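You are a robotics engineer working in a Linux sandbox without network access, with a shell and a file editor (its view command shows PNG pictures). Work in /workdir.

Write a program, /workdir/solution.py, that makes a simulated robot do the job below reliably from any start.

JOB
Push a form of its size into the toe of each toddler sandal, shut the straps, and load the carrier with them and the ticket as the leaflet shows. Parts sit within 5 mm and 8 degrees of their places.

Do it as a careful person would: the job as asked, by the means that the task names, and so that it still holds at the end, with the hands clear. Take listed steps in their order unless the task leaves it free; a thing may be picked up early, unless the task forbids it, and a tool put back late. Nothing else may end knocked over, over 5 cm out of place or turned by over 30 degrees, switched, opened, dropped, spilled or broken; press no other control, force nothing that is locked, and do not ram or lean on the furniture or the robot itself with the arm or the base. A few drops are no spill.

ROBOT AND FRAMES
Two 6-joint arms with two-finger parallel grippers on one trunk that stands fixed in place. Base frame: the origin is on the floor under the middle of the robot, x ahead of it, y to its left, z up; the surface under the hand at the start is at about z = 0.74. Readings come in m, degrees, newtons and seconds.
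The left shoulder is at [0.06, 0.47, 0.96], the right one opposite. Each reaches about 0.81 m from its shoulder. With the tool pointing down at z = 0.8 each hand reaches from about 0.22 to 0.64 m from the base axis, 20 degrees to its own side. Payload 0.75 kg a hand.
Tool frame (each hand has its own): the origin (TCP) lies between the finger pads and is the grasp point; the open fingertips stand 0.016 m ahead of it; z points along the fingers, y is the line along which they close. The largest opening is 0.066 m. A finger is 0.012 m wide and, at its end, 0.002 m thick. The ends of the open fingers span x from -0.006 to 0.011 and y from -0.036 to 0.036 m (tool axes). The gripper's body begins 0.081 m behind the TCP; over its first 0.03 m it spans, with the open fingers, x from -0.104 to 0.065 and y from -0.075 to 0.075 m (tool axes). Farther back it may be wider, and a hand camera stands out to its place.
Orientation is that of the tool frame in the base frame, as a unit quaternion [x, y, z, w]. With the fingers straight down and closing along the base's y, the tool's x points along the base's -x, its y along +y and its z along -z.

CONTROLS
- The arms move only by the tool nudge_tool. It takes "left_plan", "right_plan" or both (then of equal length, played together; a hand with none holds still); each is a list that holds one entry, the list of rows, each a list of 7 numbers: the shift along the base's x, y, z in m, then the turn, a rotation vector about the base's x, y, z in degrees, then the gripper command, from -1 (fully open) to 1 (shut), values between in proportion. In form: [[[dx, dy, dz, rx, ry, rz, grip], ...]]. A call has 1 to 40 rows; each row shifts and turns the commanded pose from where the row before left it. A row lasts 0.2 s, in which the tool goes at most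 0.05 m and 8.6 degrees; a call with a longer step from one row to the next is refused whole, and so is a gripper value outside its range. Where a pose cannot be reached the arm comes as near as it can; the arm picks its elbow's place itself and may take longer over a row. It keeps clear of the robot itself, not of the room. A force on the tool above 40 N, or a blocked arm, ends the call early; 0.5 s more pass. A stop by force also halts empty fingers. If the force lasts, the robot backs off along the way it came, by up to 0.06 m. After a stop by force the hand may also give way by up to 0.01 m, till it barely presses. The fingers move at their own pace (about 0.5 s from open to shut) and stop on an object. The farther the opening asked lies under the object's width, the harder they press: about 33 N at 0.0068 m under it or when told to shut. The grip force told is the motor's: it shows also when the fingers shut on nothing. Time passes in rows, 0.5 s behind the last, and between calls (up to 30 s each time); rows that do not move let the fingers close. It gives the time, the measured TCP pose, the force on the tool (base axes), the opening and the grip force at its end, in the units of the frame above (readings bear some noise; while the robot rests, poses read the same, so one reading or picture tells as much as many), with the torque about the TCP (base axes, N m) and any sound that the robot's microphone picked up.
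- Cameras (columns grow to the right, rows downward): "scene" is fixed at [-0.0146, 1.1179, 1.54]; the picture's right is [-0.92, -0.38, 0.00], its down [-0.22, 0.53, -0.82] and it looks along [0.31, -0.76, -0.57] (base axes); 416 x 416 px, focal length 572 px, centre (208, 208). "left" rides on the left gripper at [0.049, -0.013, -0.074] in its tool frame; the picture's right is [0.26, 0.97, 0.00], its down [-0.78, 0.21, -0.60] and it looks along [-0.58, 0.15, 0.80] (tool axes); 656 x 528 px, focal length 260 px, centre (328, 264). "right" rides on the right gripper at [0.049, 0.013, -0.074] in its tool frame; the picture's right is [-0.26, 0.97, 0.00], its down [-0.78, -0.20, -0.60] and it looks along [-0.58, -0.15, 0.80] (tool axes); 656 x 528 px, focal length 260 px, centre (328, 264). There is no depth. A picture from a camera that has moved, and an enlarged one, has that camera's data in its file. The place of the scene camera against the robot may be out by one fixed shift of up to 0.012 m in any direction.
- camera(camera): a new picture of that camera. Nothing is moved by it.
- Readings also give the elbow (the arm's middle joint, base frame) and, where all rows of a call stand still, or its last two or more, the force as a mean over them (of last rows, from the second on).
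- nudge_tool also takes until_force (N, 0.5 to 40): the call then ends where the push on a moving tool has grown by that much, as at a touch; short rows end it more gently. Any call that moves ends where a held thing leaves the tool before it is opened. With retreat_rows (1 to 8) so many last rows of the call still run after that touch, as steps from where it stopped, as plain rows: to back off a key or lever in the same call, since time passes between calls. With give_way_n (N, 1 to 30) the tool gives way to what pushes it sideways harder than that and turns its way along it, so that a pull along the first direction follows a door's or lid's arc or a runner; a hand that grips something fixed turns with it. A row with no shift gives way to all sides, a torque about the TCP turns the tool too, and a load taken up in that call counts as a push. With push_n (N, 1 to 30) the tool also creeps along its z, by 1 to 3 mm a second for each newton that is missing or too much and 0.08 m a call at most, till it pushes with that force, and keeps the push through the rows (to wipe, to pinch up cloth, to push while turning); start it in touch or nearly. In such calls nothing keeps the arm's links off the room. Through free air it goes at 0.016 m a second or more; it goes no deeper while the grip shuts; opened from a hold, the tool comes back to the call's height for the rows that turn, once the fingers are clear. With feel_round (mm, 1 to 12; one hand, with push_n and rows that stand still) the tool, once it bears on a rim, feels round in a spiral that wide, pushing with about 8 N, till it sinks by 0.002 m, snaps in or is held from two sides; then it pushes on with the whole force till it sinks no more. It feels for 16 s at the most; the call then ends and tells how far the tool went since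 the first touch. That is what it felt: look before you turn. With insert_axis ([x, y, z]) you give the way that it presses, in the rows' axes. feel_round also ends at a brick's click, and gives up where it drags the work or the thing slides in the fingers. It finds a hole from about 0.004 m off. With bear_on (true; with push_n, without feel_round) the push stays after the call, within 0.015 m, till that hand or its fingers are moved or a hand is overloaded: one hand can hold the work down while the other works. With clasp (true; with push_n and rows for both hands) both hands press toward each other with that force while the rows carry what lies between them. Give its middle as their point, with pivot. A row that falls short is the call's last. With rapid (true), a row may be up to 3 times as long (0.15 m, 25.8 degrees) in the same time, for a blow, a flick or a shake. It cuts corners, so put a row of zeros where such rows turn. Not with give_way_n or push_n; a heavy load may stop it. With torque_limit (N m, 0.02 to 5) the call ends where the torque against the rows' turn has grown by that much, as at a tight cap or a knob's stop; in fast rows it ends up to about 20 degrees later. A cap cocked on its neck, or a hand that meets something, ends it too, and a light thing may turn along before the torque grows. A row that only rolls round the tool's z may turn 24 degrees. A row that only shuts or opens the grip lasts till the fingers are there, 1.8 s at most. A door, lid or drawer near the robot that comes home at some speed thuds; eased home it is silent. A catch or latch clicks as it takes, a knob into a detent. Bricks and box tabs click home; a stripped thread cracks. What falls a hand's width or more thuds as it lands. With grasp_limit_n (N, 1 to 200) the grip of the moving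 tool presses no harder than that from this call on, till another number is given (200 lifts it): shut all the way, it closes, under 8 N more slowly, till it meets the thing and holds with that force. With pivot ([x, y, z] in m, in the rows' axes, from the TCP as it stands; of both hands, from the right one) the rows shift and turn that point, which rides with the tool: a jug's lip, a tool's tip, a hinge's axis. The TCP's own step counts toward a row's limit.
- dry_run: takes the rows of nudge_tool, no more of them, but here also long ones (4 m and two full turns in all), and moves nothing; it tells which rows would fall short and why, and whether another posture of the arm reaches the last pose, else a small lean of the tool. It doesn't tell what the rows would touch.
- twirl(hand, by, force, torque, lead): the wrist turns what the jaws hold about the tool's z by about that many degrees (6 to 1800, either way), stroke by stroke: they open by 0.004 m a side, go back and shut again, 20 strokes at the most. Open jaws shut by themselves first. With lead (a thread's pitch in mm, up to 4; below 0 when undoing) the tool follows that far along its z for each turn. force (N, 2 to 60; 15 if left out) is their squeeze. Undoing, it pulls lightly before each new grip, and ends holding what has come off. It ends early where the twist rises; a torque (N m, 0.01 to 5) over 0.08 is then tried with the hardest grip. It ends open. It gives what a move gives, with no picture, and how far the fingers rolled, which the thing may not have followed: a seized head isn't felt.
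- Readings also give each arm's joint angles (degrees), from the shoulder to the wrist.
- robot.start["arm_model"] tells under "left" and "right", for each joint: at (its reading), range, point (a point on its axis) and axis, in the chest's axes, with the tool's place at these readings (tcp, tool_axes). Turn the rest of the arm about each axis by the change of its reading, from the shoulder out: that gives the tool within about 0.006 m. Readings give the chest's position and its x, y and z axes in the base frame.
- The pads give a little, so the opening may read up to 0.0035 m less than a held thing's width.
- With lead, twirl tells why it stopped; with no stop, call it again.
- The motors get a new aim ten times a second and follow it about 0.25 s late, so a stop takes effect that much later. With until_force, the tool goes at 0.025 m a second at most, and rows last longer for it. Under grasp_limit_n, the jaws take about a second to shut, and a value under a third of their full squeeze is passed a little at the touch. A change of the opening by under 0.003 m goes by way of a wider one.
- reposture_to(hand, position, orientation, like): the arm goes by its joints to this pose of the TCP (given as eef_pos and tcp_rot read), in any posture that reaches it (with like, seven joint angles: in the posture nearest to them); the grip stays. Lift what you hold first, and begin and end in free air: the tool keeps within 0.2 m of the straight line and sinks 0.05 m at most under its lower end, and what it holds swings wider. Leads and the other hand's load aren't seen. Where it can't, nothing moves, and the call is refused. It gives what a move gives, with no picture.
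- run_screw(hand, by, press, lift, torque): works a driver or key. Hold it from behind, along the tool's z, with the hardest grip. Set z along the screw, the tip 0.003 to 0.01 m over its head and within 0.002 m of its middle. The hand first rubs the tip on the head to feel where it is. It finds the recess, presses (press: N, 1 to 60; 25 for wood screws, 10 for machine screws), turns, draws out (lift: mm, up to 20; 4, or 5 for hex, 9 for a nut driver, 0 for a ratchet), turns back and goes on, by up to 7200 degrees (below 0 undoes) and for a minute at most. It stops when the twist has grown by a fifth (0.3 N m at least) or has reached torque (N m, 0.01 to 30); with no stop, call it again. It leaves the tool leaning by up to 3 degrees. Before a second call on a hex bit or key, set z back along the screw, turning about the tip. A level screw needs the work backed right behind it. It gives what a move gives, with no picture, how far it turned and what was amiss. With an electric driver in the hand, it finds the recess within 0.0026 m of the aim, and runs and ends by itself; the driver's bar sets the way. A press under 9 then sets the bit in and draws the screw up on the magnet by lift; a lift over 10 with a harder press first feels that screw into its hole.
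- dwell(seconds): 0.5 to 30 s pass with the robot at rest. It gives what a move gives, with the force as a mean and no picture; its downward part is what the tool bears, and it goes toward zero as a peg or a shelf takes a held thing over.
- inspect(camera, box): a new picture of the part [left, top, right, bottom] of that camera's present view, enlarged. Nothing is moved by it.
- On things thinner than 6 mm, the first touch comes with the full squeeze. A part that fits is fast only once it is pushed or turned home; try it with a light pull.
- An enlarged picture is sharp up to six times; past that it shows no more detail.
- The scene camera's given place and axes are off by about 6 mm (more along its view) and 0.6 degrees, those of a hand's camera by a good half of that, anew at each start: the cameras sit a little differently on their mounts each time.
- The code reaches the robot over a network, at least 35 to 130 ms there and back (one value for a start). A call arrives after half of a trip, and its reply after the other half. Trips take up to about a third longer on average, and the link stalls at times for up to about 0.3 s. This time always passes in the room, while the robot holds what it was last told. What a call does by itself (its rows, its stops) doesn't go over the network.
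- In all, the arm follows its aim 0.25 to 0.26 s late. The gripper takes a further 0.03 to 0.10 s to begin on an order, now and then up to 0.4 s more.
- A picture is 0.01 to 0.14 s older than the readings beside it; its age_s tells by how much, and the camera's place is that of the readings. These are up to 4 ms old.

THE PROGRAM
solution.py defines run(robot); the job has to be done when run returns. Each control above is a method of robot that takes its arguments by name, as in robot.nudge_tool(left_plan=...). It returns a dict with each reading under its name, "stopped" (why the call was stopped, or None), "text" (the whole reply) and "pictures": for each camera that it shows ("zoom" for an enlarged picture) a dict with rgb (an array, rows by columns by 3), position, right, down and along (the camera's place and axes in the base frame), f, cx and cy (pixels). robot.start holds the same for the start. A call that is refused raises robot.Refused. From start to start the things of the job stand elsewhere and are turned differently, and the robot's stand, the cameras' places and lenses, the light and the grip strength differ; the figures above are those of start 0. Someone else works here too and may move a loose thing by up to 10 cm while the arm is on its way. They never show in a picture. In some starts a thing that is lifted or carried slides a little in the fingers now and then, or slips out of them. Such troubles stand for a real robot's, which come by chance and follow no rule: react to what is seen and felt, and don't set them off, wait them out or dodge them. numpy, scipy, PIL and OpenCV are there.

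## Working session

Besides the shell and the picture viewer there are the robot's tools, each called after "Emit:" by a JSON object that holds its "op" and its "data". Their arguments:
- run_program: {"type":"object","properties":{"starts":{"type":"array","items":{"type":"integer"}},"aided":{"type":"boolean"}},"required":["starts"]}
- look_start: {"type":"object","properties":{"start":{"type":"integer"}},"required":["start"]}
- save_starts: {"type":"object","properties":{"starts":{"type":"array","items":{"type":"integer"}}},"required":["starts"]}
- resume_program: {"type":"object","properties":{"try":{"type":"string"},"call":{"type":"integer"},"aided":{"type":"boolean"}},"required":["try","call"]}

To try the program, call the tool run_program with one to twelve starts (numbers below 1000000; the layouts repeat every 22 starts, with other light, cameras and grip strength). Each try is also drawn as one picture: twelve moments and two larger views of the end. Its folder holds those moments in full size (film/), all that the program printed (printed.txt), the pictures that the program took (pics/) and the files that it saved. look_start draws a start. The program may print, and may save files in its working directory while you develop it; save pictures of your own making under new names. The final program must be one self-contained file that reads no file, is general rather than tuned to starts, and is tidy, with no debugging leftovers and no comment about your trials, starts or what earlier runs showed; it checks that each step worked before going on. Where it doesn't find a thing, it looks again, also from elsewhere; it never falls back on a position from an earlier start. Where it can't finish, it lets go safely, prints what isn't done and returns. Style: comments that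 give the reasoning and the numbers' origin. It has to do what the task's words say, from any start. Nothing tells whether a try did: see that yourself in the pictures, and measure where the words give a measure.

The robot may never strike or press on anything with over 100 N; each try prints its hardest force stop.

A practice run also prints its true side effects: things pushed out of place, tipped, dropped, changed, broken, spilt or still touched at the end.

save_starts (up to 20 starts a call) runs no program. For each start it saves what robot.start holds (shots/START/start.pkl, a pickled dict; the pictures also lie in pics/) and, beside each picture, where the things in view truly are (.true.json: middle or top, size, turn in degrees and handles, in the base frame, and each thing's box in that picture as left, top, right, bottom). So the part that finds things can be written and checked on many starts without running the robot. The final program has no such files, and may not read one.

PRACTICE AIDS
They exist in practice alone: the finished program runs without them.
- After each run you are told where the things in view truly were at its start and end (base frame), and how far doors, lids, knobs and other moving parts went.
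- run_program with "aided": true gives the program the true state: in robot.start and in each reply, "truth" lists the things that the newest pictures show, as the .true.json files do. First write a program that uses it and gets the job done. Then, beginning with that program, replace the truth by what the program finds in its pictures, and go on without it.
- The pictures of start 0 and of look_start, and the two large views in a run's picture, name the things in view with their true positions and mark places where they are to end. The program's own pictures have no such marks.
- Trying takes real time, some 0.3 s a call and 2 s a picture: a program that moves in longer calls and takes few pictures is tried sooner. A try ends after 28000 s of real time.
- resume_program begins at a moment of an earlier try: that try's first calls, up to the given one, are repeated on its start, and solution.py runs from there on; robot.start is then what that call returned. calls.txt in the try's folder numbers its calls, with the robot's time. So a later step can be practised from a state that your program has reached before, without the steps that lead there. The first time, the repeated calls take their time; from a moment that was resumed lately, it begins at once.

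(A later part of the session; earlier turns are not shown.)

```bash
cd /workdir; cat src/p2_arm.py; cat dev/e12.py dev/devlib.py dev/sh.py dev/off.py tr.sh; sed -n 1,14p <(sed -n '/^class Thing/,$p' src/p6_things.py)
```

```text
# ---------------------------------------------------------------- the arms

# Link sizes, worked out from robot.start["arm_model"]; the upper arm is cranked.
UPPER_ARM, CRANK, FOREARM, HAND = 0.30585, 11.23 * DEG, 0.3, 0.1997
JOINTS = [0, 1, 3, 4, 5, 6]         # the third of the seven readings is a dummy
# Working range of the joints: some degrees inside their stops, and away from the straight
# elbow and the straight wrist, where small steps of the tool need large ones of the joints.
JOINT_LOW = np.array([-120, -60, 22, -150, 10, -168]) * DEG
JOINT_HIGH = np.array([120, 68, 145, 150, 120, 168]) * DEG
# Expected size of the errors that calibration solves for, in the order of Arm.errors:
# joint zeros, camera shift and turn on its mount, shift and tilt of the arm's foot.
ERROR_SIZES = np.r_[np.array([1.5, 1.5, 1.5, 4, 2, 2]) * DEG, [4 * MM] * 3, [0.4 * DEG] * 3,
                    [5 * MM] * 3, [0.4 * DEG] * 2]
# The joints are soft: they sag under the arm's weight (per N m) and stick inside a band
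# (at no load, and per N m). Measured by stepping each joint to and fro in free air.
SAG = np.array([0, 0.17, 0.095, 0.65, 0.35, 0]) * DEG
STICK = np.array([0.2, 0.6, 0.57, 0.1, 0.22, 0.28]) * DEG
STICK_PER_LOAD = np.array([0, 0.085, 0, 0, 0, 0]) * DEG
SCATTER = np.repeat([0.8 * MM, 0.2 * DEG], 3)       # of the tool's pose, when all that is made up for
ROW_SHIFT, ROW_TURN = 0.049, 8.4 * DEG      # just inside what one row may do
FULL_OPENING = 0.066


class Arm:
    """One arm: calibrated kinematics, and moves that make up for sag and friction.

    Poses are true tool poses in the table's frame; joint angles are as the motors read them.
    """

    def __init__(self, robot, name):
        self.robot, self.name, self.reply = robot, name, robot.start
        self.side = 1 if name == "left" else -1
        model = robot.start["arm_model"][name]
        self.shoulder = np.add(robot.start["chest position"], model["point"][1])
        self.errors = np.zeros(len(ERROR_SIZES))
        self.joints = np.array(model["at"])[JOINTS] * DEG
        self.mount = inv(self.ideal_pose(self.joints)) @ stated_camera_pose(robot.start["pictures"][name])
        self.wanted = self.joints.copy()
        self.command = self.ideal_pose(self.joints - SAG * self.weight_torques(self.joints))
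        self.slack = np.zeros(6)            # the side of its friction band that each joint is on, -1 to 1
        self.stick = STICK.copy()
        # Covariance of the errors of the two things that are learnt on the way: command and stick.
        self.doubt = np.diag(np.r_[5 * SCATTER, [0.1 * DEG] * 6] ** 2)
        self.grip = -1.0
        self.clicks = 0                     # heard during this arm's moves
        self.whites = []                    # the table's colour in this hand's pictures

    # -- kinematics

    def links(self, q):
        """Elbow, wrist and the orientations of shoulder, forearm, wrist and tool."""
        s = -self.side
        turret = rot(2, s * q[0])
        elbow = self.shoulder + UPPER_ARM * turret @ rot(1, q[1] + CRANK)[:, 2]
        forearm = turret @ rot(1, q[1] + q[2]) @ rot(2, s * q[3])
        tool = forearm @ rot(1, q[4]) @ rot(2, s * q[5])
        return elbow, elbow + FOREARM * forearm[:, 2], turret, forearm, tool

    def ideal_pose(self, q):
        _, wrist, _, _, tool = self.links(q)
        return frame(wrist + HAND * tool[:, 2], tool)

    def ideal_joints(self, T):
        """Inverse of ideal_pose with the elbow up, for a pose or an array of them; NaN when out of reach."""
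        s = -self.side
        x, y, z = np.moveaxis(T[..., :3, 3] - HAND * T[..., :3, 2] - self.shoulder, -1, 0)
        cosine = (x * x + y * y + z * z - UPPER_ARM ** 2 - FOREARM ** 2) / (2 * UPPER_ARM * FOREARM)
        bend, azimuth = np.arccos(np.where(np.abs(cosine) <= 1, cosine, np.nan)), np.arctan2(y, x)
        upper = np.arctan2(np.hypot(x, y), z) - np.arctan2(FOREARM * np.sin(bend), UPPER_ARM + FOREARM * cosine)
        ca, sa, cp, sp = np.cos(azimuth), np.sin(azimuth), np.cos(upper + bend), np.sin(upper + bend)
        forearm = np.array([[ca * cp, sa * cp, -sp], [-sa, ca, 0 * ca], [ca * sp, sa * sp, cp]])
        M = np.einsum("ij...,...jk->ik...", forearm, T[..., :3, :3])
        return np.stack([s * azimuth, upper - CRANK, bend + CRANK, s * np.arctan2(M[1, 2], M[0, 2]),
                         np.arccos(np.clip(M[2, 2], -1, 1)), s * np.arctan2(M[2, 1], -M[2, 0])], axis=-1)

    def foot(self, errors):
        tilt = exp_rot([errors[15], errors[16], 0])
        return frame(self.shoulder + errors[12:15] - tilt @ self.shoulder, tilt)

    def tool_pose(self, q, errors=None):
        errors = self.errors if errors is None else errors
        return self.foot(errors) @ self.ideal_pose(q + errors[:6])

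    def camera_mount(self, errors=None):
        errors = self.errors if errors is None else errors
        return frame(self.mount[:3, 3] + errors[6:9], exp_rot(errors[9:12]) @ self.mount[:3, :3])

    def camera_pose(self, q, errors=None):
        return self.tool_pose(q, errors) @ self.camera_mount(errors)

    def solve(self, poses):
        """Joint readings that put the tool at the poses."""
        return self.ideal_joints(inv(self.foot(self.errors)) @ poses) - self.errors[:6]

    def margin(self, poses):
        """How far the joints are inside their working range at the poses; negative outside it."""
        q = self.solve(poses)
        return np.nan_to_num(np.minimum(q - JOINT_LOW, JOINT_HIGH - q).min(axis=-1), nan=-1.0)

    def weight_torques(self, q):
        """Gravity's torque on each joint, from rough link masses (the scale is absorbed in SAG)."""
        elbow, wrist, turret, forearm, tool = self.links(q)
        hand = (0.9, wrist + tool @ (-0.01, 0, 0.09))
        lower = (0.75, elbow + 0.6 * (wrist - elbow))
        upper = (0.8, self.shoulder + 0.7 * (elbow - self.shoulder))

        def about(axis, point, *loads):
            lever = sum(mass * (centre - point) for mass, centre in loads)
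            return 9.81 * (axis[1] * lever[0] - axis[0] * lever[1])

        return np.array([0, about(turret[:, 1], self.shoulder, upper, lower, hand),
                         about(turret[:, 1], elbow, lower, hand), about(-self.side * forearm[:, 2], wrist, hand),
                         about(forearm[:, 1], wrist, hand), 0])

    # -- readings

    @property
    def pose(self):
        return self.tool_pose(self.joints)

    @property
    def goal(self):
        """Where the last move was meant to end."""
        return self.tool_pose(self.wanted)

    @property
    def opening(self):
        return self.reply[self.name + "_opening"]

    def take_reading(self, reply):
        self.reply = reply
        self.clicks += any("heard" in line and "click" in line for line in reply["text"].splitlines())
        coarse = np.array(reply[self.name + "_joint angles"])[JOINTS] * DEG
        # The position is told more finely than the joint angles, so the angles are worked back from it.
        q = self.ideal_joints(frame(reply[self.name + "_eef_pos"], self.ideal_pose(coarse)[:3, :3]))
        self.joints = q if np.abs(q - coarse).max() < 1 * DEG else coarse

    # -- moves

    def send(self, commands, **options):
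        """Play commanded poses, one a row, split where a row would be too long."""
        rows, last = [], self.command
        for T in commands:
            shift, turn = T[:3, 3] - last[:3, 3], log_rot(T[:3, :3] @ last[:3, :3].T)
            parts = int(max(np.linalg.norm(shift) / ROW_SHIFT, np.linalg.norm(turn) / ROW_TURN)) + 1
            rows += [[*(shift / parts).tolist(), *(turn / parts / DEG).tolist(), self.grip]] * parts
            last = T
        self.command = last
        for first in range(0, len(rows), 40):
            try:
                reply = self.robot.nudge_tool(**{self.name + "_plan": [rows[first:first + 40]]}, **options)
            except self.robot.Refused as refusal:
                reply = dict(self.reply, stopped=str(refusal), text="")
            self.take_reading(reply)
            if reply["stopped"]:
                self.rebase()
                raise Failed(f"the {self.name} arm was stopped: {reply['stopped']}")

    def rebase(self):
        """After a stop the robot holds about the pose that it reads; the next free move tells how nearly."""
        self.command = self.ideal_pose(self.joints)
        self.wanted, self.slack = self.joints.copy(), np.zeros(6)
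        self.doubt[:6, :6] += np.diag((15 * SCATTER) ** 2)

    def lead(self, q):
        """The joint command that brings the joints to q: ahead by the sag and by the friction band."""
        load = self.weight_torques(q)
        return q - SAG * load + self.slack * (self.stick + STICK_PER_LOAD * np.abs(load))

    def follow(self, path, free=True, band=1.0):
        """Run through joint angles, one set a row. In free air the lag that is left over is learnt."""
        commands, last = [], self.joints
        for q in path:
            self.slack = np.clip(self.slack + (q - last) / (0.04 * DEG), -band, band)
            commands.append(self.ideal_pose(self.lead(q)))
            last = q
        self.wanted = last
        self.send(commands + commands[-1:])
        if free:
            self.learn()

    def learn(self):
        """One step of a Kalman filter on the tool's miss, which errors of command and stick add up to."""
        wanted = self.ideal_pose(self.wanted)
        per_joint = [difference(self.ideal_pose(self.wanted + 1e-4 * step), wanted) / 1e-4 for step in np.eye(6)]
        slopes = np.c_[np.eye(6), -np.transpose(per_joint) * self.slack]
        self.doubt[:6, :6] += np.diag((0.5 * SCATTER) ** 2)
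        spread = slopes @ self.doubt @ slopes.T + np.diag(SCATTER ** 2)
        miss = difference(self.ideal_pose(self.joints), wanted)
        # A miss of over three standard deviations is likelier a touch, so it counts the less the larger it is.
        spread *= max(miss @ np.linalg.solve(spread, miss) / 9, 1)
        gain = self.doubt @ slopes.T @ np.linalg.inv(spread)
        x = gain @ miss
        self.command = frame(self.command[:3, 3] + x[:3], exp_rot(x[3:6]) @ self.command[:3, :3])
        self.stick += x[6:]
        self.doubt -= gain @ slopes @ self.doubt

    def settle(self, tolerance):
        """Close in on the goal until the tool is within the tolerance; its height counts half."""
        misses = []
        for _ in range(7):
            miss = difference(self.pose, self.goal)
            if np.linalg.norm(miss * (1, 1, 0.5, 0.05, 0.05, 0.1)) < tolerance:
                break
            # In free air a miss stays under 8 mm and does not last. Any other is a touch: pushing on would lean on something.
            misses.append(miss[:3])
            if np.linalg.norm(miss[:3]) > 0.012 or len(misses) > 2 and min(misses[-3:] @ unit(miss[:3])) > 0.0045:
                raise Failed(f"something is in the way of the {self.name} hand")
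            self.follow([self.wanted], band=0.75)       # a joint that is led across its whole band overshoots

    def straight_path(self, last, poses, step):
        rows = []
        for T in poses:
            distance, angle = gap(last, T)
            count = int(max(distance / step, angle / min(8 * step, 7 * DEG))) + 1
            rows += [between(last, T, (k + 1) / count) for k in range(count)]
            last = T
        if self.margin(rows).min() < -2 * DEG:
            raise Failed(f"the {self.name} arm cannot reach along its way")
        return list(self.solve(rows))

    def move(self, *poses, step=0.02, tolerance=None, free=True):
        """Straight lines through the poses, `step` metres a row."""
        self.follow(self.straight_path(self.goal, poses, step), free)
        if tolerance:
            self.settle(tolerance)

    def joint_path(self, start, end, step=0.035):
        """Joint angles blended from start to end, easing in and out."""
        swing = np.abs(end - start)
        count = int(max(swing @ (0.6, 0.6, 0.4, 0.15, 0.2, 0) / step, np.linalg.norm(swing[2:]) / (6.5 * DEG))) + 3
        speeds = np.minimum(np.minimum(np.arange(count), np.arange(count)[::-1]) + 1, 3)
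        return [start + share * (end - start) for share in np.cumsum(speeds) / speeds.sum()]

    def swing(self, T):
        """By the joints to T; only for poses high above the table."""
        if self.margin(T) < 0:
            raise Failed(f"the {self.name} arm cannot reach its lookout")
        self.follow(self.joint_path(self.wanted, self.solve(T)))

    def set_opening(self, opening, **options):
        self.grip = float(np.clip(1 - 2 * opening / FULL_OPENING, -1, 1))
        self.send([self.command] * 3, **options)
RESUME=None
MOST_TRIES=4
def run(robot):
    robot=Counting(robot); t=time.process_time(); j=None
    try:
        if RESUME:
            j,_=restore(robot,*RESUME)
        else:
            j=Job(robot)
            j.calibrate(); j.survey()
            for th in j.things: note(th.name,ps(th.pose))
        j.work()
        j.open_up(j.active); j.park()
        print('left',[e[0] for e in j.due()],{k:v for k,v in j.tries.items() if v>1})
    except Exception as e: print('FAILED',repr(e)); note(traceback.format_exc())
    finally: print('calls',robot.n,'pics',len(LOG),'cpu %.0f'%(time.process_time()-t)); save(errors=[a.errors for a in j.arms],carrier=j.carrier.pose)


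import pickle,os,time,traceback,sys
np.set_printoptions(precision=4,suppress=True,linewidth=160)
LOG=[]; LAGS=[]; OUT=[]; ROBOT=[None]
def ps(T): return 'None' if T is None else '(%.1f %.1f %.1f | y%.1f p%.1f r%.1f)'%(*(T[:3,3]*1e3),*Rotation.from_matrix(T[:3,:3]).as_euler('ZYX',degrees=True))
def pos(x,y,z): return np.array([x,y,z])*MM
def note(*a):
    if ROBOT[0]: OUT.append('%4d/%3d '%(ROBOT[0].n,len(LOG)-1)+' '.join(map(str,a)))
def callers(k,n=2,skip=('traced','<listcomp>','<genexpr>','look','look_round','vinit')):
    f=sys._getframe(k); out=[]
    while f and len(out)<n:
        if f.f_code.co_name not in skip: out.append(f.f_code.co_name)
        f=f.f_back
    return '<'.join(out)
_vinit=View.__init__
def vinit(self,arm,picture,wide):
    _vinit(self,arm,picture,wide)
    if getattr(arm.robot,'counting',0):
        pic=dict(picture); pic['rgb']=cv2.imencode('.png',picture['rgb'])[1]
        self.log=dict(tag=callers(2),n=arm.robot.n,arm=arm.name,pic=pic,joints=self.joints,opening=arm.opening,pose=self.pose,errors=arm.errors.copy(),mount=arm.mount,shoulder=arm.shoulder,truth=arm.robot.truth,wide=wide,white=np.median(arm.whites,axis=0)); LOG.append(self.log)
View.__init__=vinit
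_fit=fit_outline
def fit_outline(views,thing,reaches,freedom=ON_TABLE,about=None,hiding=()):
    pose=thing.pose; r=_fit(views,thing,reaches,freedom,about,hiding); c=callers(2)
    if ROBOT[0] and not c.startswith('identify') and 'refine' not in callers(2,1,()):
        note('   fit',c,thing.name,'d',ps(inv(pose)@r[0]),'share %.2f len %.2f'%r[1:])
        for v in views: v.log.setdefault('ov',[]).extend(apply(r[0],p) for p in thing.parts); v.log.setdefault('fits',[]).append((thing.name,pose,r,hiding,freedom,about,len(LOG)-1,c))
    return r
_refine=refine; _last=[]
def refine(views,thing,freedom=ON_TABLE,about=None,hiding=()):
    r=_refine(views,thing,freedom,about,hiding); _last.append((r[0],r[1].pose,hiding)); return r
_sight=Job.sight
def sight(self,thing,views,freedom=ON_TABLE):
    p0=thing.pose; _last.clear()
    try: return _sight(self,thing,views,freedom)
    finally:
        if ROBOT[0] and _last:
            sc,p,hiding=max(_last,key=lambda e:e[0]); c=callers(2,1); note('   sight',c,thing.name,'d',ps(inv(p0)@p),'score',*['%.2f'%e[0] for e in _last])
            for v in views: v.log.setdefault('ov',[]).extend(apply(p,q) for q in thing.parts); v.log.setdefault('fits',[]).append((thing.name,p0,(p,sc,0),hiding,freedom,None,len(LOG)-1,c))
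Job.sight=sight
def save(**kw):
    pickle.dump(dict(log=LOG,lags=LAGS,**kw),open('log.pkl','wb')); open('trace.txt','w').write('\n'.join(OUT)+'\n')
class Counting:
    counting=1
    def __init__(s,robot,n=0): s.__dict__.update(r=robot,n=n,start=robot.start,Refused=robot.Refused,truth=None); ROBOT[0]=s
    def __getattr__(s,k):
        if k.startswith('__'): raise AttributeError(k)
        f=getattr(s.r,k)
        def g(*a,**kw):
            s.n+=1; r=f(*a,**kw)
            if r.get('pictures'): s.truth=r.get('truth')
            for l in r['text'].split('\n'):
                if 'heard' in l: note('   SOUND',l[:80])
            if r.get('stopped'): note('   STOP',r['stopped'])
            return r
        return g
def brief(x):
    if isinstance(x,(Thing,Arm)): return x.name
    if isinstance(x,np.ndarray): return ps(x) if x.shape==(4,4) else str((x*1e3).round()) if x.size<4 else '..'
    if isinstance(x,(float,np.floating)): return '%.4f'%x
    if isinstance(x,(list,tuple)): return '[%s]'%','.join(map(brief,x)) if len(x)<5 else '..'
    return str(x)[:20]
def trace(cls,name,result=False):
    f=getattr(cls,name)
    def traced(self,*a,**kw):
        if not result: note(name,*map(brief,a))
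        r=f(self,*a,**kw)
        if result: note(' ',name,brief(a[0]) if a else '','->',brief(r))
        return r
    traced.__name__=name; setattr(cls,name,traced)
for _n in 'survey seat insert_form push_form shut_strap load_ticket slot_in restore_carrier pick put_down push_carrier recover'.split(): trace(Job,_n)
_sf=Job.sight_form
def sight_form(self,s):
    form=s.form
    try: return _sf(self,s)
    finally:
        if len(_last)>2:
            sc,p,hiding=max(_last[2:],key=lambda e:e[0]); T=[t for t in self.robot.truth or [] if 'toe form' in t['name'] and np.linalg.norm(np.subtract(t['centre'],s.pose[:3,3]))<.08]
            S=[t for t in self.robot.truth or [] if t['name'].endswith('toddler sandal') and np.linalg.norm(np.subtract(t['centre'],s.pose[:3,3]))<.05]
            tr=''
            if T and S: d=rot(2,-(S[0]['yaw']+90)*DEG)@np.subtract(T[0]['centre'],S[0]['centre'])*1e3; tr='true (%.1f %.1f %.1f) y%d tilt %d'%(d[0]-7*s.scale,d[1],d[2],T[0]['yaw']-S[0]['yaw'],T[0]['tilt'])
            note('   form',ps(inv(s.pose)@p),'score',*['%.2f'%e[0] for e in _last[2:]],tr)
            for l in LOG[-2:]: l.setdefault('ov',[]).extend(apply(p,q) for q in form.parts); l.setdefault('fits',[]).append((form.name,p,(p,sc,0),hiding,ON_TABLE,None,len(LOG)-1,'form'))
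Job.sight_form=sight_form
for _n in 'is_seated'.split(): trace(Job,_n,True)
_follow=Arm.follow
def follow(self,path,free=True,band=1.0):
    trim=0.; q0=self.joints.copy(); _follow(self,path,free,band); d=difference(self.pose,self.goal)
    LAGS.append(dict(n=self.robot.n,arm=self.name,tag=callers(3,2),q0=q0,path=np.array(path),q=self.joints.copy(),slack=self.slack.copy(),free=free,trim=trim,d=d,stick=self.stick.copy(),op=self.opening,grip=self.grip,lead=self.lead(self.wanted)+trim,command=self.command))
    if np.linalg.norm(d[:3])>.003 or not(free or np.any(trim)): note('   lag',callers(3,2),(d[:3]*1e3).round(1),(d[3:]/DEG).round(1),'op',self.opening)
Arm.follow=follow
_chk=Job.check_grip
def check_grip(self,arm): note('   grip',arm.opening); _chk(self,arm)
Job.check_grip=check_grip
_seated=Job.is_seated
def is_seated(self,s): note('   off',ps(inv(self.carrier.place_of(s))@s.pose)); return _seated(self,s)
Job.is_seated=is_seated
_sa=Sandal.strap_angle
def strap_angle(self,views):
    a=_sa(self,views)
    if ROBOT[0]: note('   strap %.0f'%(a/DEG),[t['now'] for t in ROBOT[0].truth or [] if 'strap' in t['name'] and ('left' in t['name'])==(self.foot>0) and ('pink' in t['name'])==(self.size==24)])
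    return a
Sandal.strap_angle=strap_angle
class _P(pickle.Pickler):
    def persistent_id(s,o):
        if isinstance(o,Counting): return 'robot'
        if (isinstance(o,type) or callable(o)) and globals().get(getattr(o,'__name__',None)) is o and getattr(o,'__module__',0)==Arm.__module__: return 'c:'+o.__name__
def checkpoint(robot,state,tag=''):
    for a in state[0].arms: a.reply={k:v for k,v in a.reply.items() if k!='pictures'}
    with open(f'ck{robot.n}.pkl','wb') as f: _P(f).dump((robot.start,state))
    note('CHECKPOINT',robot.n,tag)
def restore(robot,run,n):
    class U(pickle.Unpickler):
        def persistent_load(s,k): return robot if k=='robot' else globals()[k[2:]]
    robot.n=n; robot.start,state=U(open(f'/workdir/runs/{run}/ck{n}.pkl','rb')).load(); return state
def true_form(j,arm,s,tag):
    j.look(arm); tr=j.robot.truth or []
    T=sorted([t for t in tr if 'toe form' in t['name']],key=lambda t:np.linalg.norm(np.subtract(t['centre'],s.pose[:3,3])))
    S=[t for t in tr if t['name'].endswith('toddler sandal') and np.linalg.norm(np.subtract(t['centre'],s.pose[:3,3]))<.05]
    if T and S:
        d=rot(2,-(S[0]['yaw']+90)*DEG)@np.subtract(T[0]['centre'],S[0]['centre'])*1e3
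        note('   TRUE',tag,'(%.1f %.1f %.1f) y%d tilt %d'%(d[0]-7*s.scale,d[1],d[2],T[0]['yaw']-S[0]['yaw'],T[0]['tilt']),'tool',ps(inv(s.pose)@arm.pose),'op',arm.opening)
_attempt=Job.attempt; FAILS=[0]
def attempt(self,aim,*a):
    if FAILS[0]>5: raise RuntimeError('too many failures')
    checkpoint(self.robot,(self,0),aim); return _attempt(self,aim,*a)
Job.attempt=attempt
import builtins
def print(*a):
    if ROBOT[0] and str(a[0]).startswith(('Trying','Looking')): FAILS[0]+=1; note('FAIL',*a); a=(ROBOT[0].n,*a)
    builtins.print(*a)
_cr=Job.carrying_route
def carrying_route(self,arm,thing,hold,goal):
    t=time.process_time(); p=_cr(self,arm,thing,hold,goal)
    if p: h=thing.solid.lowest(np.array([arm.tool_pose(q) for q in p])@inv(hold))-TABLE; note('   carry',len(p),(h[::4]*1e3).round().astype(int),'cpu %.1f'%(time.process_time()-t))
    return p
Job.carrying_route=carrying_route
from vw import *
import glob
def lastrun(): return sorted(glob.glob('/workdir/runs/[0-9]*'))[-1].split('/')[-1]
def load(run):
    D=pickle.load(open(f'/workdir/runs/{run}/log.pkl','rb'))
    for l in D['log']:
        if l['pic']['rgb'].ndim<3: l['pic']['rgb']=cv2.imdecode(l['pic']['rgb'],1)
    return D
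def draw(l,g=1,i=''):
    im=(255*(l['pic']['rgb'][...,::-1]/255)**g).astype(np.uint8)
    for P in l.get('ov',[]): cv2.polylines(im,[(cv2.convexHull(projl(l,P).astype(np.float32)).clip(-3000,3000)*16-8).astype(np.int32)],True,(0,255,0),1,cv2.LINE_AA,4)
    cv2.putText(im,'%s %s %s'%(i,l['arm'][0],l['tag']),(5,22),0,.7,(0,255,255),2); return im
if __name__=='__main__':
    run=lastrun() if sys.argv[1]=='-' else sys.argv[1]
    L=load(run)['log']; A=sys.argv[4:]
    def ok(i,l):
        for a in A:
            if a[0].isdigit():
                lo,_,hi=a.partition('-')
                if int(lo)<=i<=int(hi or lo): return True
            elif l['tag'].startswith(a): return True
        return not A
    S=[draw(l,.8,i) for i,l in enumerate(L) if ok(i,l)]
    mont(S,'/workdir/tmp/m.png',int(sys.argv[2]),float(sys.argv[3])); print(run,len(S),'of',len(L))
from sh import *
from pl1 import world,mkarm,layout
def views_of(run,idx=None):
    D=pickle.load(open(f'/workdir/runs/{run}/log.pkl','rb')); st=int(run.split('start')[1]); A={n:mkarm(n,st) for n in('left','right')}; V={}
    for i,l in enumerate(D['log']):
        if idx is not None and i not in idx: continue
        l['pic']['rgb']=cv2.imdecode(l['pic']['rgb'],1)
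        a=A[l['arm']]; a.mount=l['mount']; a.shoulder=l['shoulder']; a.errors=l['errors']; a.whites=[l['white']]; a.reply={l['arm']+'_opening':l['opening']}
        v=View(a,l['pic'],False); v.log=l; V[i]=v
    return D,V
def thing_of(name,parts0):
    for t in [Sandal(24,1),Sandal(24,-1),Sandal(21,1),Sandal(21,-1),Form(24),Form(21),Ticket(),Stand(),Carrier()]:
        if t.parts[0].shape==parts0.shape and np.allclose(t.parts[0],parts0,atol=1e-5): return t
def named(n): return [t for t in [Sandal(24,1),Sandal(24,-1),Sandal(21,1),Sandal(21,-1),Form(24),Form(21),Ticket(),Stand(),Carrier()] if t.name==n][0]
def fit_thing(v,k=-1):
    F=v.log['fits']; name,p0,r=F[k][:3]
    if not name.startswith('is_'): return named(name).at(p0)
    start=sum({'is_pink':5,'is_yellow':5,'is_plate':2}.get(f[0],1) for f in F[:k])
    return thing_of(name,apply(inv(r[0]),v.log['ov'][start])).at(p0)
def edges_img(v,th,pose,reach=3,hiding=(),size=520,crop=True):
    R=[]; pixel=np.linalg.norm(v.pose[:3,3]-pose[:3,3])/v.focal
    for parts,colours in th.outlines:
        pts,px,nm=outline(v,[apply(pose,p) for p in parts],max(2*MM/pixel,2)); seen=lookup(v.fingers|covered(v,hiding,grow=int(v.focal/100)),px)==0; px,nm=px[seen],nm[seen]
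        if len(px): R.append((px,nm,*find_edges(v,px,nm,max(reach*MM/pixel,1.5),*colours)))
    allp=np.vstack([r[0] for r in R]) if R else np.array([[0,0],v.size]); lo,hi=allp.min(0)-15,allp.max(0)+15; k=size/(hi-lo).max(); M=np.array([[k,0,-k*lo[0]+k/2-.5],[0,k,-k*lo[1]+k/2-.5]])
    im=cv2.warpAffine((255*(v.log['pic']['rgb'][...,::-1]/255)**.8).astype(np.uint8),M,(size,size),flags=cv2.INTER_CUBIC)
    for r in R:
      for p,n,o,f in zip(*r):
        q=((p-lo)*k).astype(int).tolist(); cv2.circle(im,q,2 if f else 1,(0,200,0) if f and abs(o)*pixel<2.5*np.hypot(.4*MM,.4*pixel) else (0,0,255) if f else (255,128,0),-1)
        if f: cv2.line(im,q,((p+o*n-lo)*k).astype(int).tolist(),(0,255,255),1)
    return im
def true_of(v,word): return [t for t in v.log['truth'] or [] if word in t['name']]
if __name__=='__main__':
    run=lastrun() if sys.argv[1]=='-' else sys.argv[1]; idx=[int(a.split(':')[0]) for a in sys.argv[2:]]; D,V=views_of(run,idx); S=[]
    for a,i in zip(sys.argv[2:],idx):
        v=V[i]; k=int(a.split(':')[1]) if ':' in a else -1; f=v.log['fits'][k]; th=fit_thing(v,k); r=f[2]
        if os.environ.get('REFIT'): r=fit_outline([v],th,(9,6,4,2),*((th.play,v.tool) if v.log['tag'].startswith('sight_held') else (ON_TABLE,None)),f[3])
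        S.append(edges_img(v,th,r[0],hiding=f[3])); print(i,th.name,ps(f[1]),ps(r[0]),'%.2f %.2f'%r[1:])
    mont(S,'/workdir/tmp/m.png',3,1)
#!/bin/bash
# tr.sh RUN [from-call] [to-call]
awk -v n=${2:-0} -v m=${3:-99999} -F/ '$1+0>=n && $1+0<=m' /workdir/runs/$1/trace.txt | sed -n '/^ *[0-9]*\/ *-\?[0-9]* /p' | grep -vE "grip 0.00|push_carrier None|survey$|recover$|lag (open_up|park|survey|sight_form|examine|pick<fetch|let_go|move<pick|calibrate|first)|track_carrier<(examine|survey) carrier d .-?0\.. -?0|is_seated.*True" | cut -c1-150 | sed -e 's/ | / /g; s/-0\.0\b/0/g; s/\b0\.0\b/0/g; s/ p0 r0//; s/ p-\?0\.0 r-\?0\.0//; s/  */ /g; s/CHECKPOINT [0-9]*/##/' | uniq
class Thing:
    """Something on the table: its outline, beads that fill it for clearances, and the holds it offers.

    A hold is a tool pose in the thing's frame. `colours` tests for the thing and for its background.
    `pale` and `deep` are points that look whitish and that do not; they tell its two ends apart.
    """
    name, pose, parts, own_beads, colours, pale, deep = "", None, (), None, None, None, None
    holds, hold_costs = None, None
    play = np.r_[3 * MM, 1 * MM, 3 * MM, 0.06, 0.15, 0.1]       # how it may shift and turn between the pads (tool axes)
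    rest = 0.0      # the height of its origin above what it stands on

    def offer(self, holds):
        """Of these (hold, cost), keep those in which the hand's body is well off the table."""
        self.holds, self.hold_costs = map(np.array, zip(*(entry for entry in holds if BODY.lowest(entry[0]) > 8 * MM)))
```

```bash
cd /workdir; ./tr.sh 046_start3 | head -70; cd dev; python3 sh.py 046_start3 3 0.7 19-21 59-61
```

```text
 52/ 17 carrier (526.6 14.8 740.0 y-176.5.0)
 52/ 17 ticket stand (670.3 -326.6 740.0 y6.4.0)
 52/ 17 ticket (670.3 -326.6 747.5 y6.4.0)
 52/ 17 sandal 24 L (437.7 -474.3 740.0 y-85.9.0)
 52/ 17 sandal 24 R (570.6 379.8 740.0 y-108.0)
 52/ 17 sandal 21 L (583.3 -366.4 740.0 y90.6)
 52/ 17 sandal 21 R (356.2 335.9 740.0 y-11.2)
 52/ 17 form 24 (340.1 -151.8 740.0 y-133.0 p0.0 r0)
 52/ 17 form 24 (307.9 141.2 740.0 y88.2)
 52/ 17 form 21 (423.3 -289.3 740.0 y-96.5 p0.0 r0)
 52/ 17 form 21 (346.8 13.2 740.0 y39.7)
 52/ 17 ## seat the sandal 24 L
 52/ 17 seat sandal 24 L
 52/ 17 pick right sandal 24 L (-40.7 32.2 42.9 y-165.0 p-30.0 r-180.0)
 54/ 18 sight pick sandal 24 L d (0.4 0.6 0 y-0.8.0) score 1.22 1.22
 59/ 18 put_down right (548.1 -141.7 747.0 y-176.5.0)
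 59/ 18 carry 61 [ 36 89 114 91 75 68 69 77 86 98 110 116 61 21 29 33] cpu 0.5
 62/ 19 fit sight_held<put_down sandal 24 L d (-0.3 4.4 -0.2 y2.7 p0.3 r1.8) share 0.37 len 0.29
 64/ 19 lag put_down<seat [1.2 1. 3.6] [ 0.3 -0.3 0.2] op 0.0036
 72/ 21 sight examine sandal 24 L d (0.6 0 -0.1 y-0.4 p-1.7 r0.4) score 1.27 1.27
 72/ 21 strap 64 []
 72/ 21 off (0.5 0.3 -0.1 y-0.4 p-1.7 r0.4)
 72/ 21 ## put a form into the sandal 24 L
 72/ 21 insert_form sandal 24 L
 72/ 21 FAIL Trying to put a form into the sandal 24 L: no hand can bring the form 24 to its place.
 103/ 33 ## put a form into the sandal 24 L
 103/ 33 insert_form sandal 24 L
 103/ 33 FAIL Trying to put a form into the sandal 24 L: no hand can bring the form 24 to its place.
 118/ 39 ## put a form into the sandal 24 L
 118/ 39 insert_form sandal 24 L
 118/ 39 FAIL Trying to put a form into the sandal 24 L: no hand can bring the form 24 to its place.
 150/ 51 ## put a form into the sandal 24 L
 150/ 51 insert_form sandal 24 L
 150/ 51 FAIL Trying to put a form into the sandal 24 L: no hand can bring the form 24 to its place.
 165/ 57 ## seat the sandal 24 R
 165/ 57 seat sandal 24 R
 165/ 57 pick left sandal 24 R (-40.0 -32.4 42.0 y165.0 p-40.0 r180.0)
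 169/ 58 sight pick sandal 24 R d (1.0 -1.2 0 y-0.5) score 1.54 1.54
 174/ 58 put_down left (541.5 -29.6 747.0 y-176.5)
 174/ 58 carry 45 [36 92 91 89 88 87 87 87 89 91 92 33] cpu 0.2
 176/ 58 lag put_down<seat [ 3.6 -0.9 8.2] [-0.5 -0.6 0.6] op 0.0035
 177/ 59 fit sight_held<put_down sandal 24 R d (1.3 -2.3 2.2 y-2.2 p0.8 r-0.4) share 0.73 len 0.25
 179/ 59 lag put_down<seat [ 3. -2.1 9. ] [-0.7 -0.7 -0.1] op 0.0036
 187/ 61 fit track_carrier<examine carrier d (-5.0 19.6 0 y-0.6 p0.0 r0) share 0.51 len 1.34
 187/ 61 fit track_carrier<examine carrier d (1.0 7.1 0 y-0.6 p0.0 r0) share 0.59 len 1.43
 187/ 61 FAIL Trying to seat the sandal 24 R: the carrier is not where it was.
 202/ 67 fit track_carrier<survey carrier d (-4.6 16.7 0 y-0.5.0) share 0.54 len 1.84
 202/ 67 fit track_carrier<survey carrier d (1.0 -0.3 0 y-0.5) share 0.91 len 1.68
 218/ 73 ## seat the sandal 24 R
 218/ 73 seat sandal 24 R
 218/ 73 FAIL Trying to seat the sandal 24 R: no hand can bring the sandal 24 R to its place.
 249/ 85 Traceback (most recent call last):
046_start3 6 of 86
```

View /workdir/tmp/m.png

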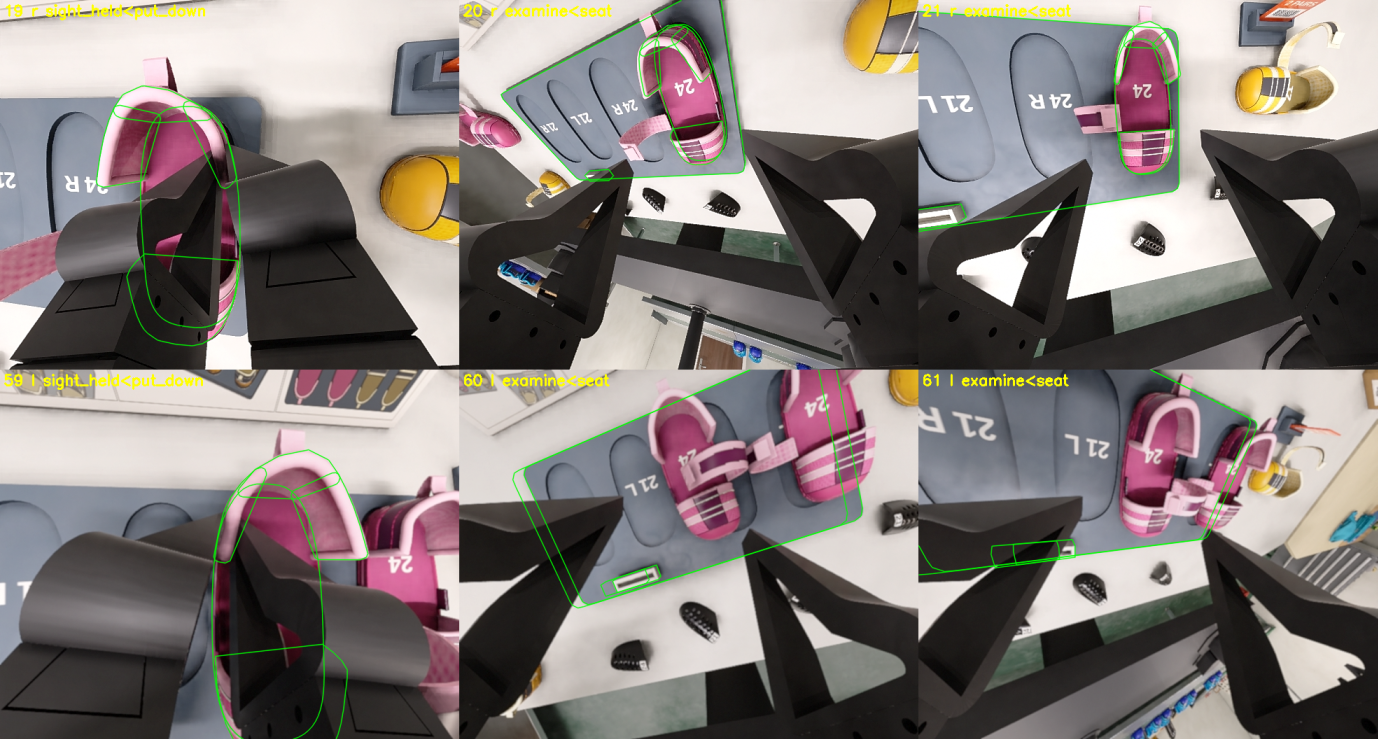

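```bash
cd /workdir; sed -n '/^def is_/,/^def find_edges/p' src/p5_fit.py | head -90; grep -n "STRAP_\|^def strap\|HINGE" src/p4_shapes.py; sed -n '/^def strap_points/,/^def form_shell/p' src/p4_shapes.py | head -40; grep -c "  strap " runs/0[34]*/trace.txt | grep -v ":0"
```

```text
def is_pink(colours):
    return (pinkness(colours) > 0.08) & (colours[..., 2] > colours[..., 1])


def is_yellow(colours):
    return (blueness(colours) < -0.08) & (colours[..., 1] - colours[..., 2] > 0.6 * (colours[..., 0] - colours[..., 1]))


def is_orange(colours):
    return (pinkness(colours) > 0.16) & (colours[..., 2] - colours[..., 1] < 0.1 * (colours[..., 0] - colours[..., 1])) & ~is_yellow(colours)


def is_pale(colours):
    return colours.min(axis=-1) > 0.5


def is_deep(colours):
    return colours.min(axis=-1) < 0.5


def is_black(colours, most=0.36):
    return (brightness(colours) < most) & (np.ptp(colours, axis=-1) < 0.075)


def is_glossy_black(colours):
    return is_black(colours, 0.6)


def is_not_black(colours):
    return ~is_black(colours, 0.4)


def is_grey(colours):
    return (brightness(colours) > 0.25) & (np.abs(blueness(colours)) < 0.12) & (np.abs(pinkness(colours)) < 0.08)


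def is_not_orange(colours):
    return ~is_orange(colours)


def is_ground(colours):
    """Table or plate, also in shadow."""
    return (brightness(colours) > 0.1) & (pinkness(colours) < 0.06) & (blueness(colours) > -0.06)


SANDAL_COLOUR = {24: is_pink, 21: is_yellow}
54:HINGE, STRAP_OPEN, STRAP_EDGES = np.array([36.0, 21.0]), 95 * DEG, (-2.0, 19.5)
55:STRAP_LINE = np.array([(36, 21), (52, 21), (68, 27), (79, 42), (82, 58), (77, 75), (62, 88), (45, 89)])
56:STRAP_TAB = (42, 97)
59:def strap_points(size, foot, angle, line=STRAP_LINE):
61:    across = (line - HINGE) @ rot(2, STRAP_OPEN - angle)[:2, :2].T + HINGE
62:    return np.c_[np.full(len(line), np.mean(STRAP_EDGES)), across * (-foot, 1)] * SCALE[size] * MM
65:def strap_parts(size, foot, angle):
67:    edges = box(np.subtract(STRAP_EDGES, np.mean(STRAP_EDGES)) * SCALE[size], (-1, 1), (-1, 1)) * MM
def strap_points(size, foot, angle, line=STRAP_LINE):
    """Points of the strap's middle line, with the strap open by this angle."""
    across = (line - HINGE) @ rot(2, STRAP_OPEN - angle)[:2, :2].T + HINGE
    return np.c_[np.full(len(line), np.mean(STRAP_EDGES)), across * (-foot, 1)] * SCALE[size] * MM


def strap_parts(size, foot, angle):
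    line = strap_points(size, foot, angle)
    edges = box(np.subtract(STRAP_EDGES, np.mean(STRAP_EDGES)) * SCALE[size], (-1, 1), (-1, 1)) * MM
    return [(line[k:k + 2, None] + edges).reshape(-1, 3) for k in range(len(line) - 1)]


FORM_HALF_LENGTH, FORM_HEIGHT = 37.5, 34.5


def strips(shell, width):
    """A shell, given as arches one behind the other, cut lengthwise into convex parts."""
    return [shell[:, k:k + width + 1].reshape(-1, 3) for k in range(0, shell.shape[1] - 1, width)]


def form_shell(size):
runs/034_start0/trace.txt:4
runs/034_start1/trace.txt:8
runs/034_start2/trace.txt:6
runs/034_start3/trace.txt:2
runs/034_start4/trace.txt:8
runs/034_start5/trace.txt:10
runs/046_start0/trace.txt:8
runs/046_start3/trace.txt:1
runs/046_start4/trace.txt:8
runs/046_start5/trace.txt:8
runs/046_start50/trace.txt:8
runs/046_start53/trace.txt:7
```

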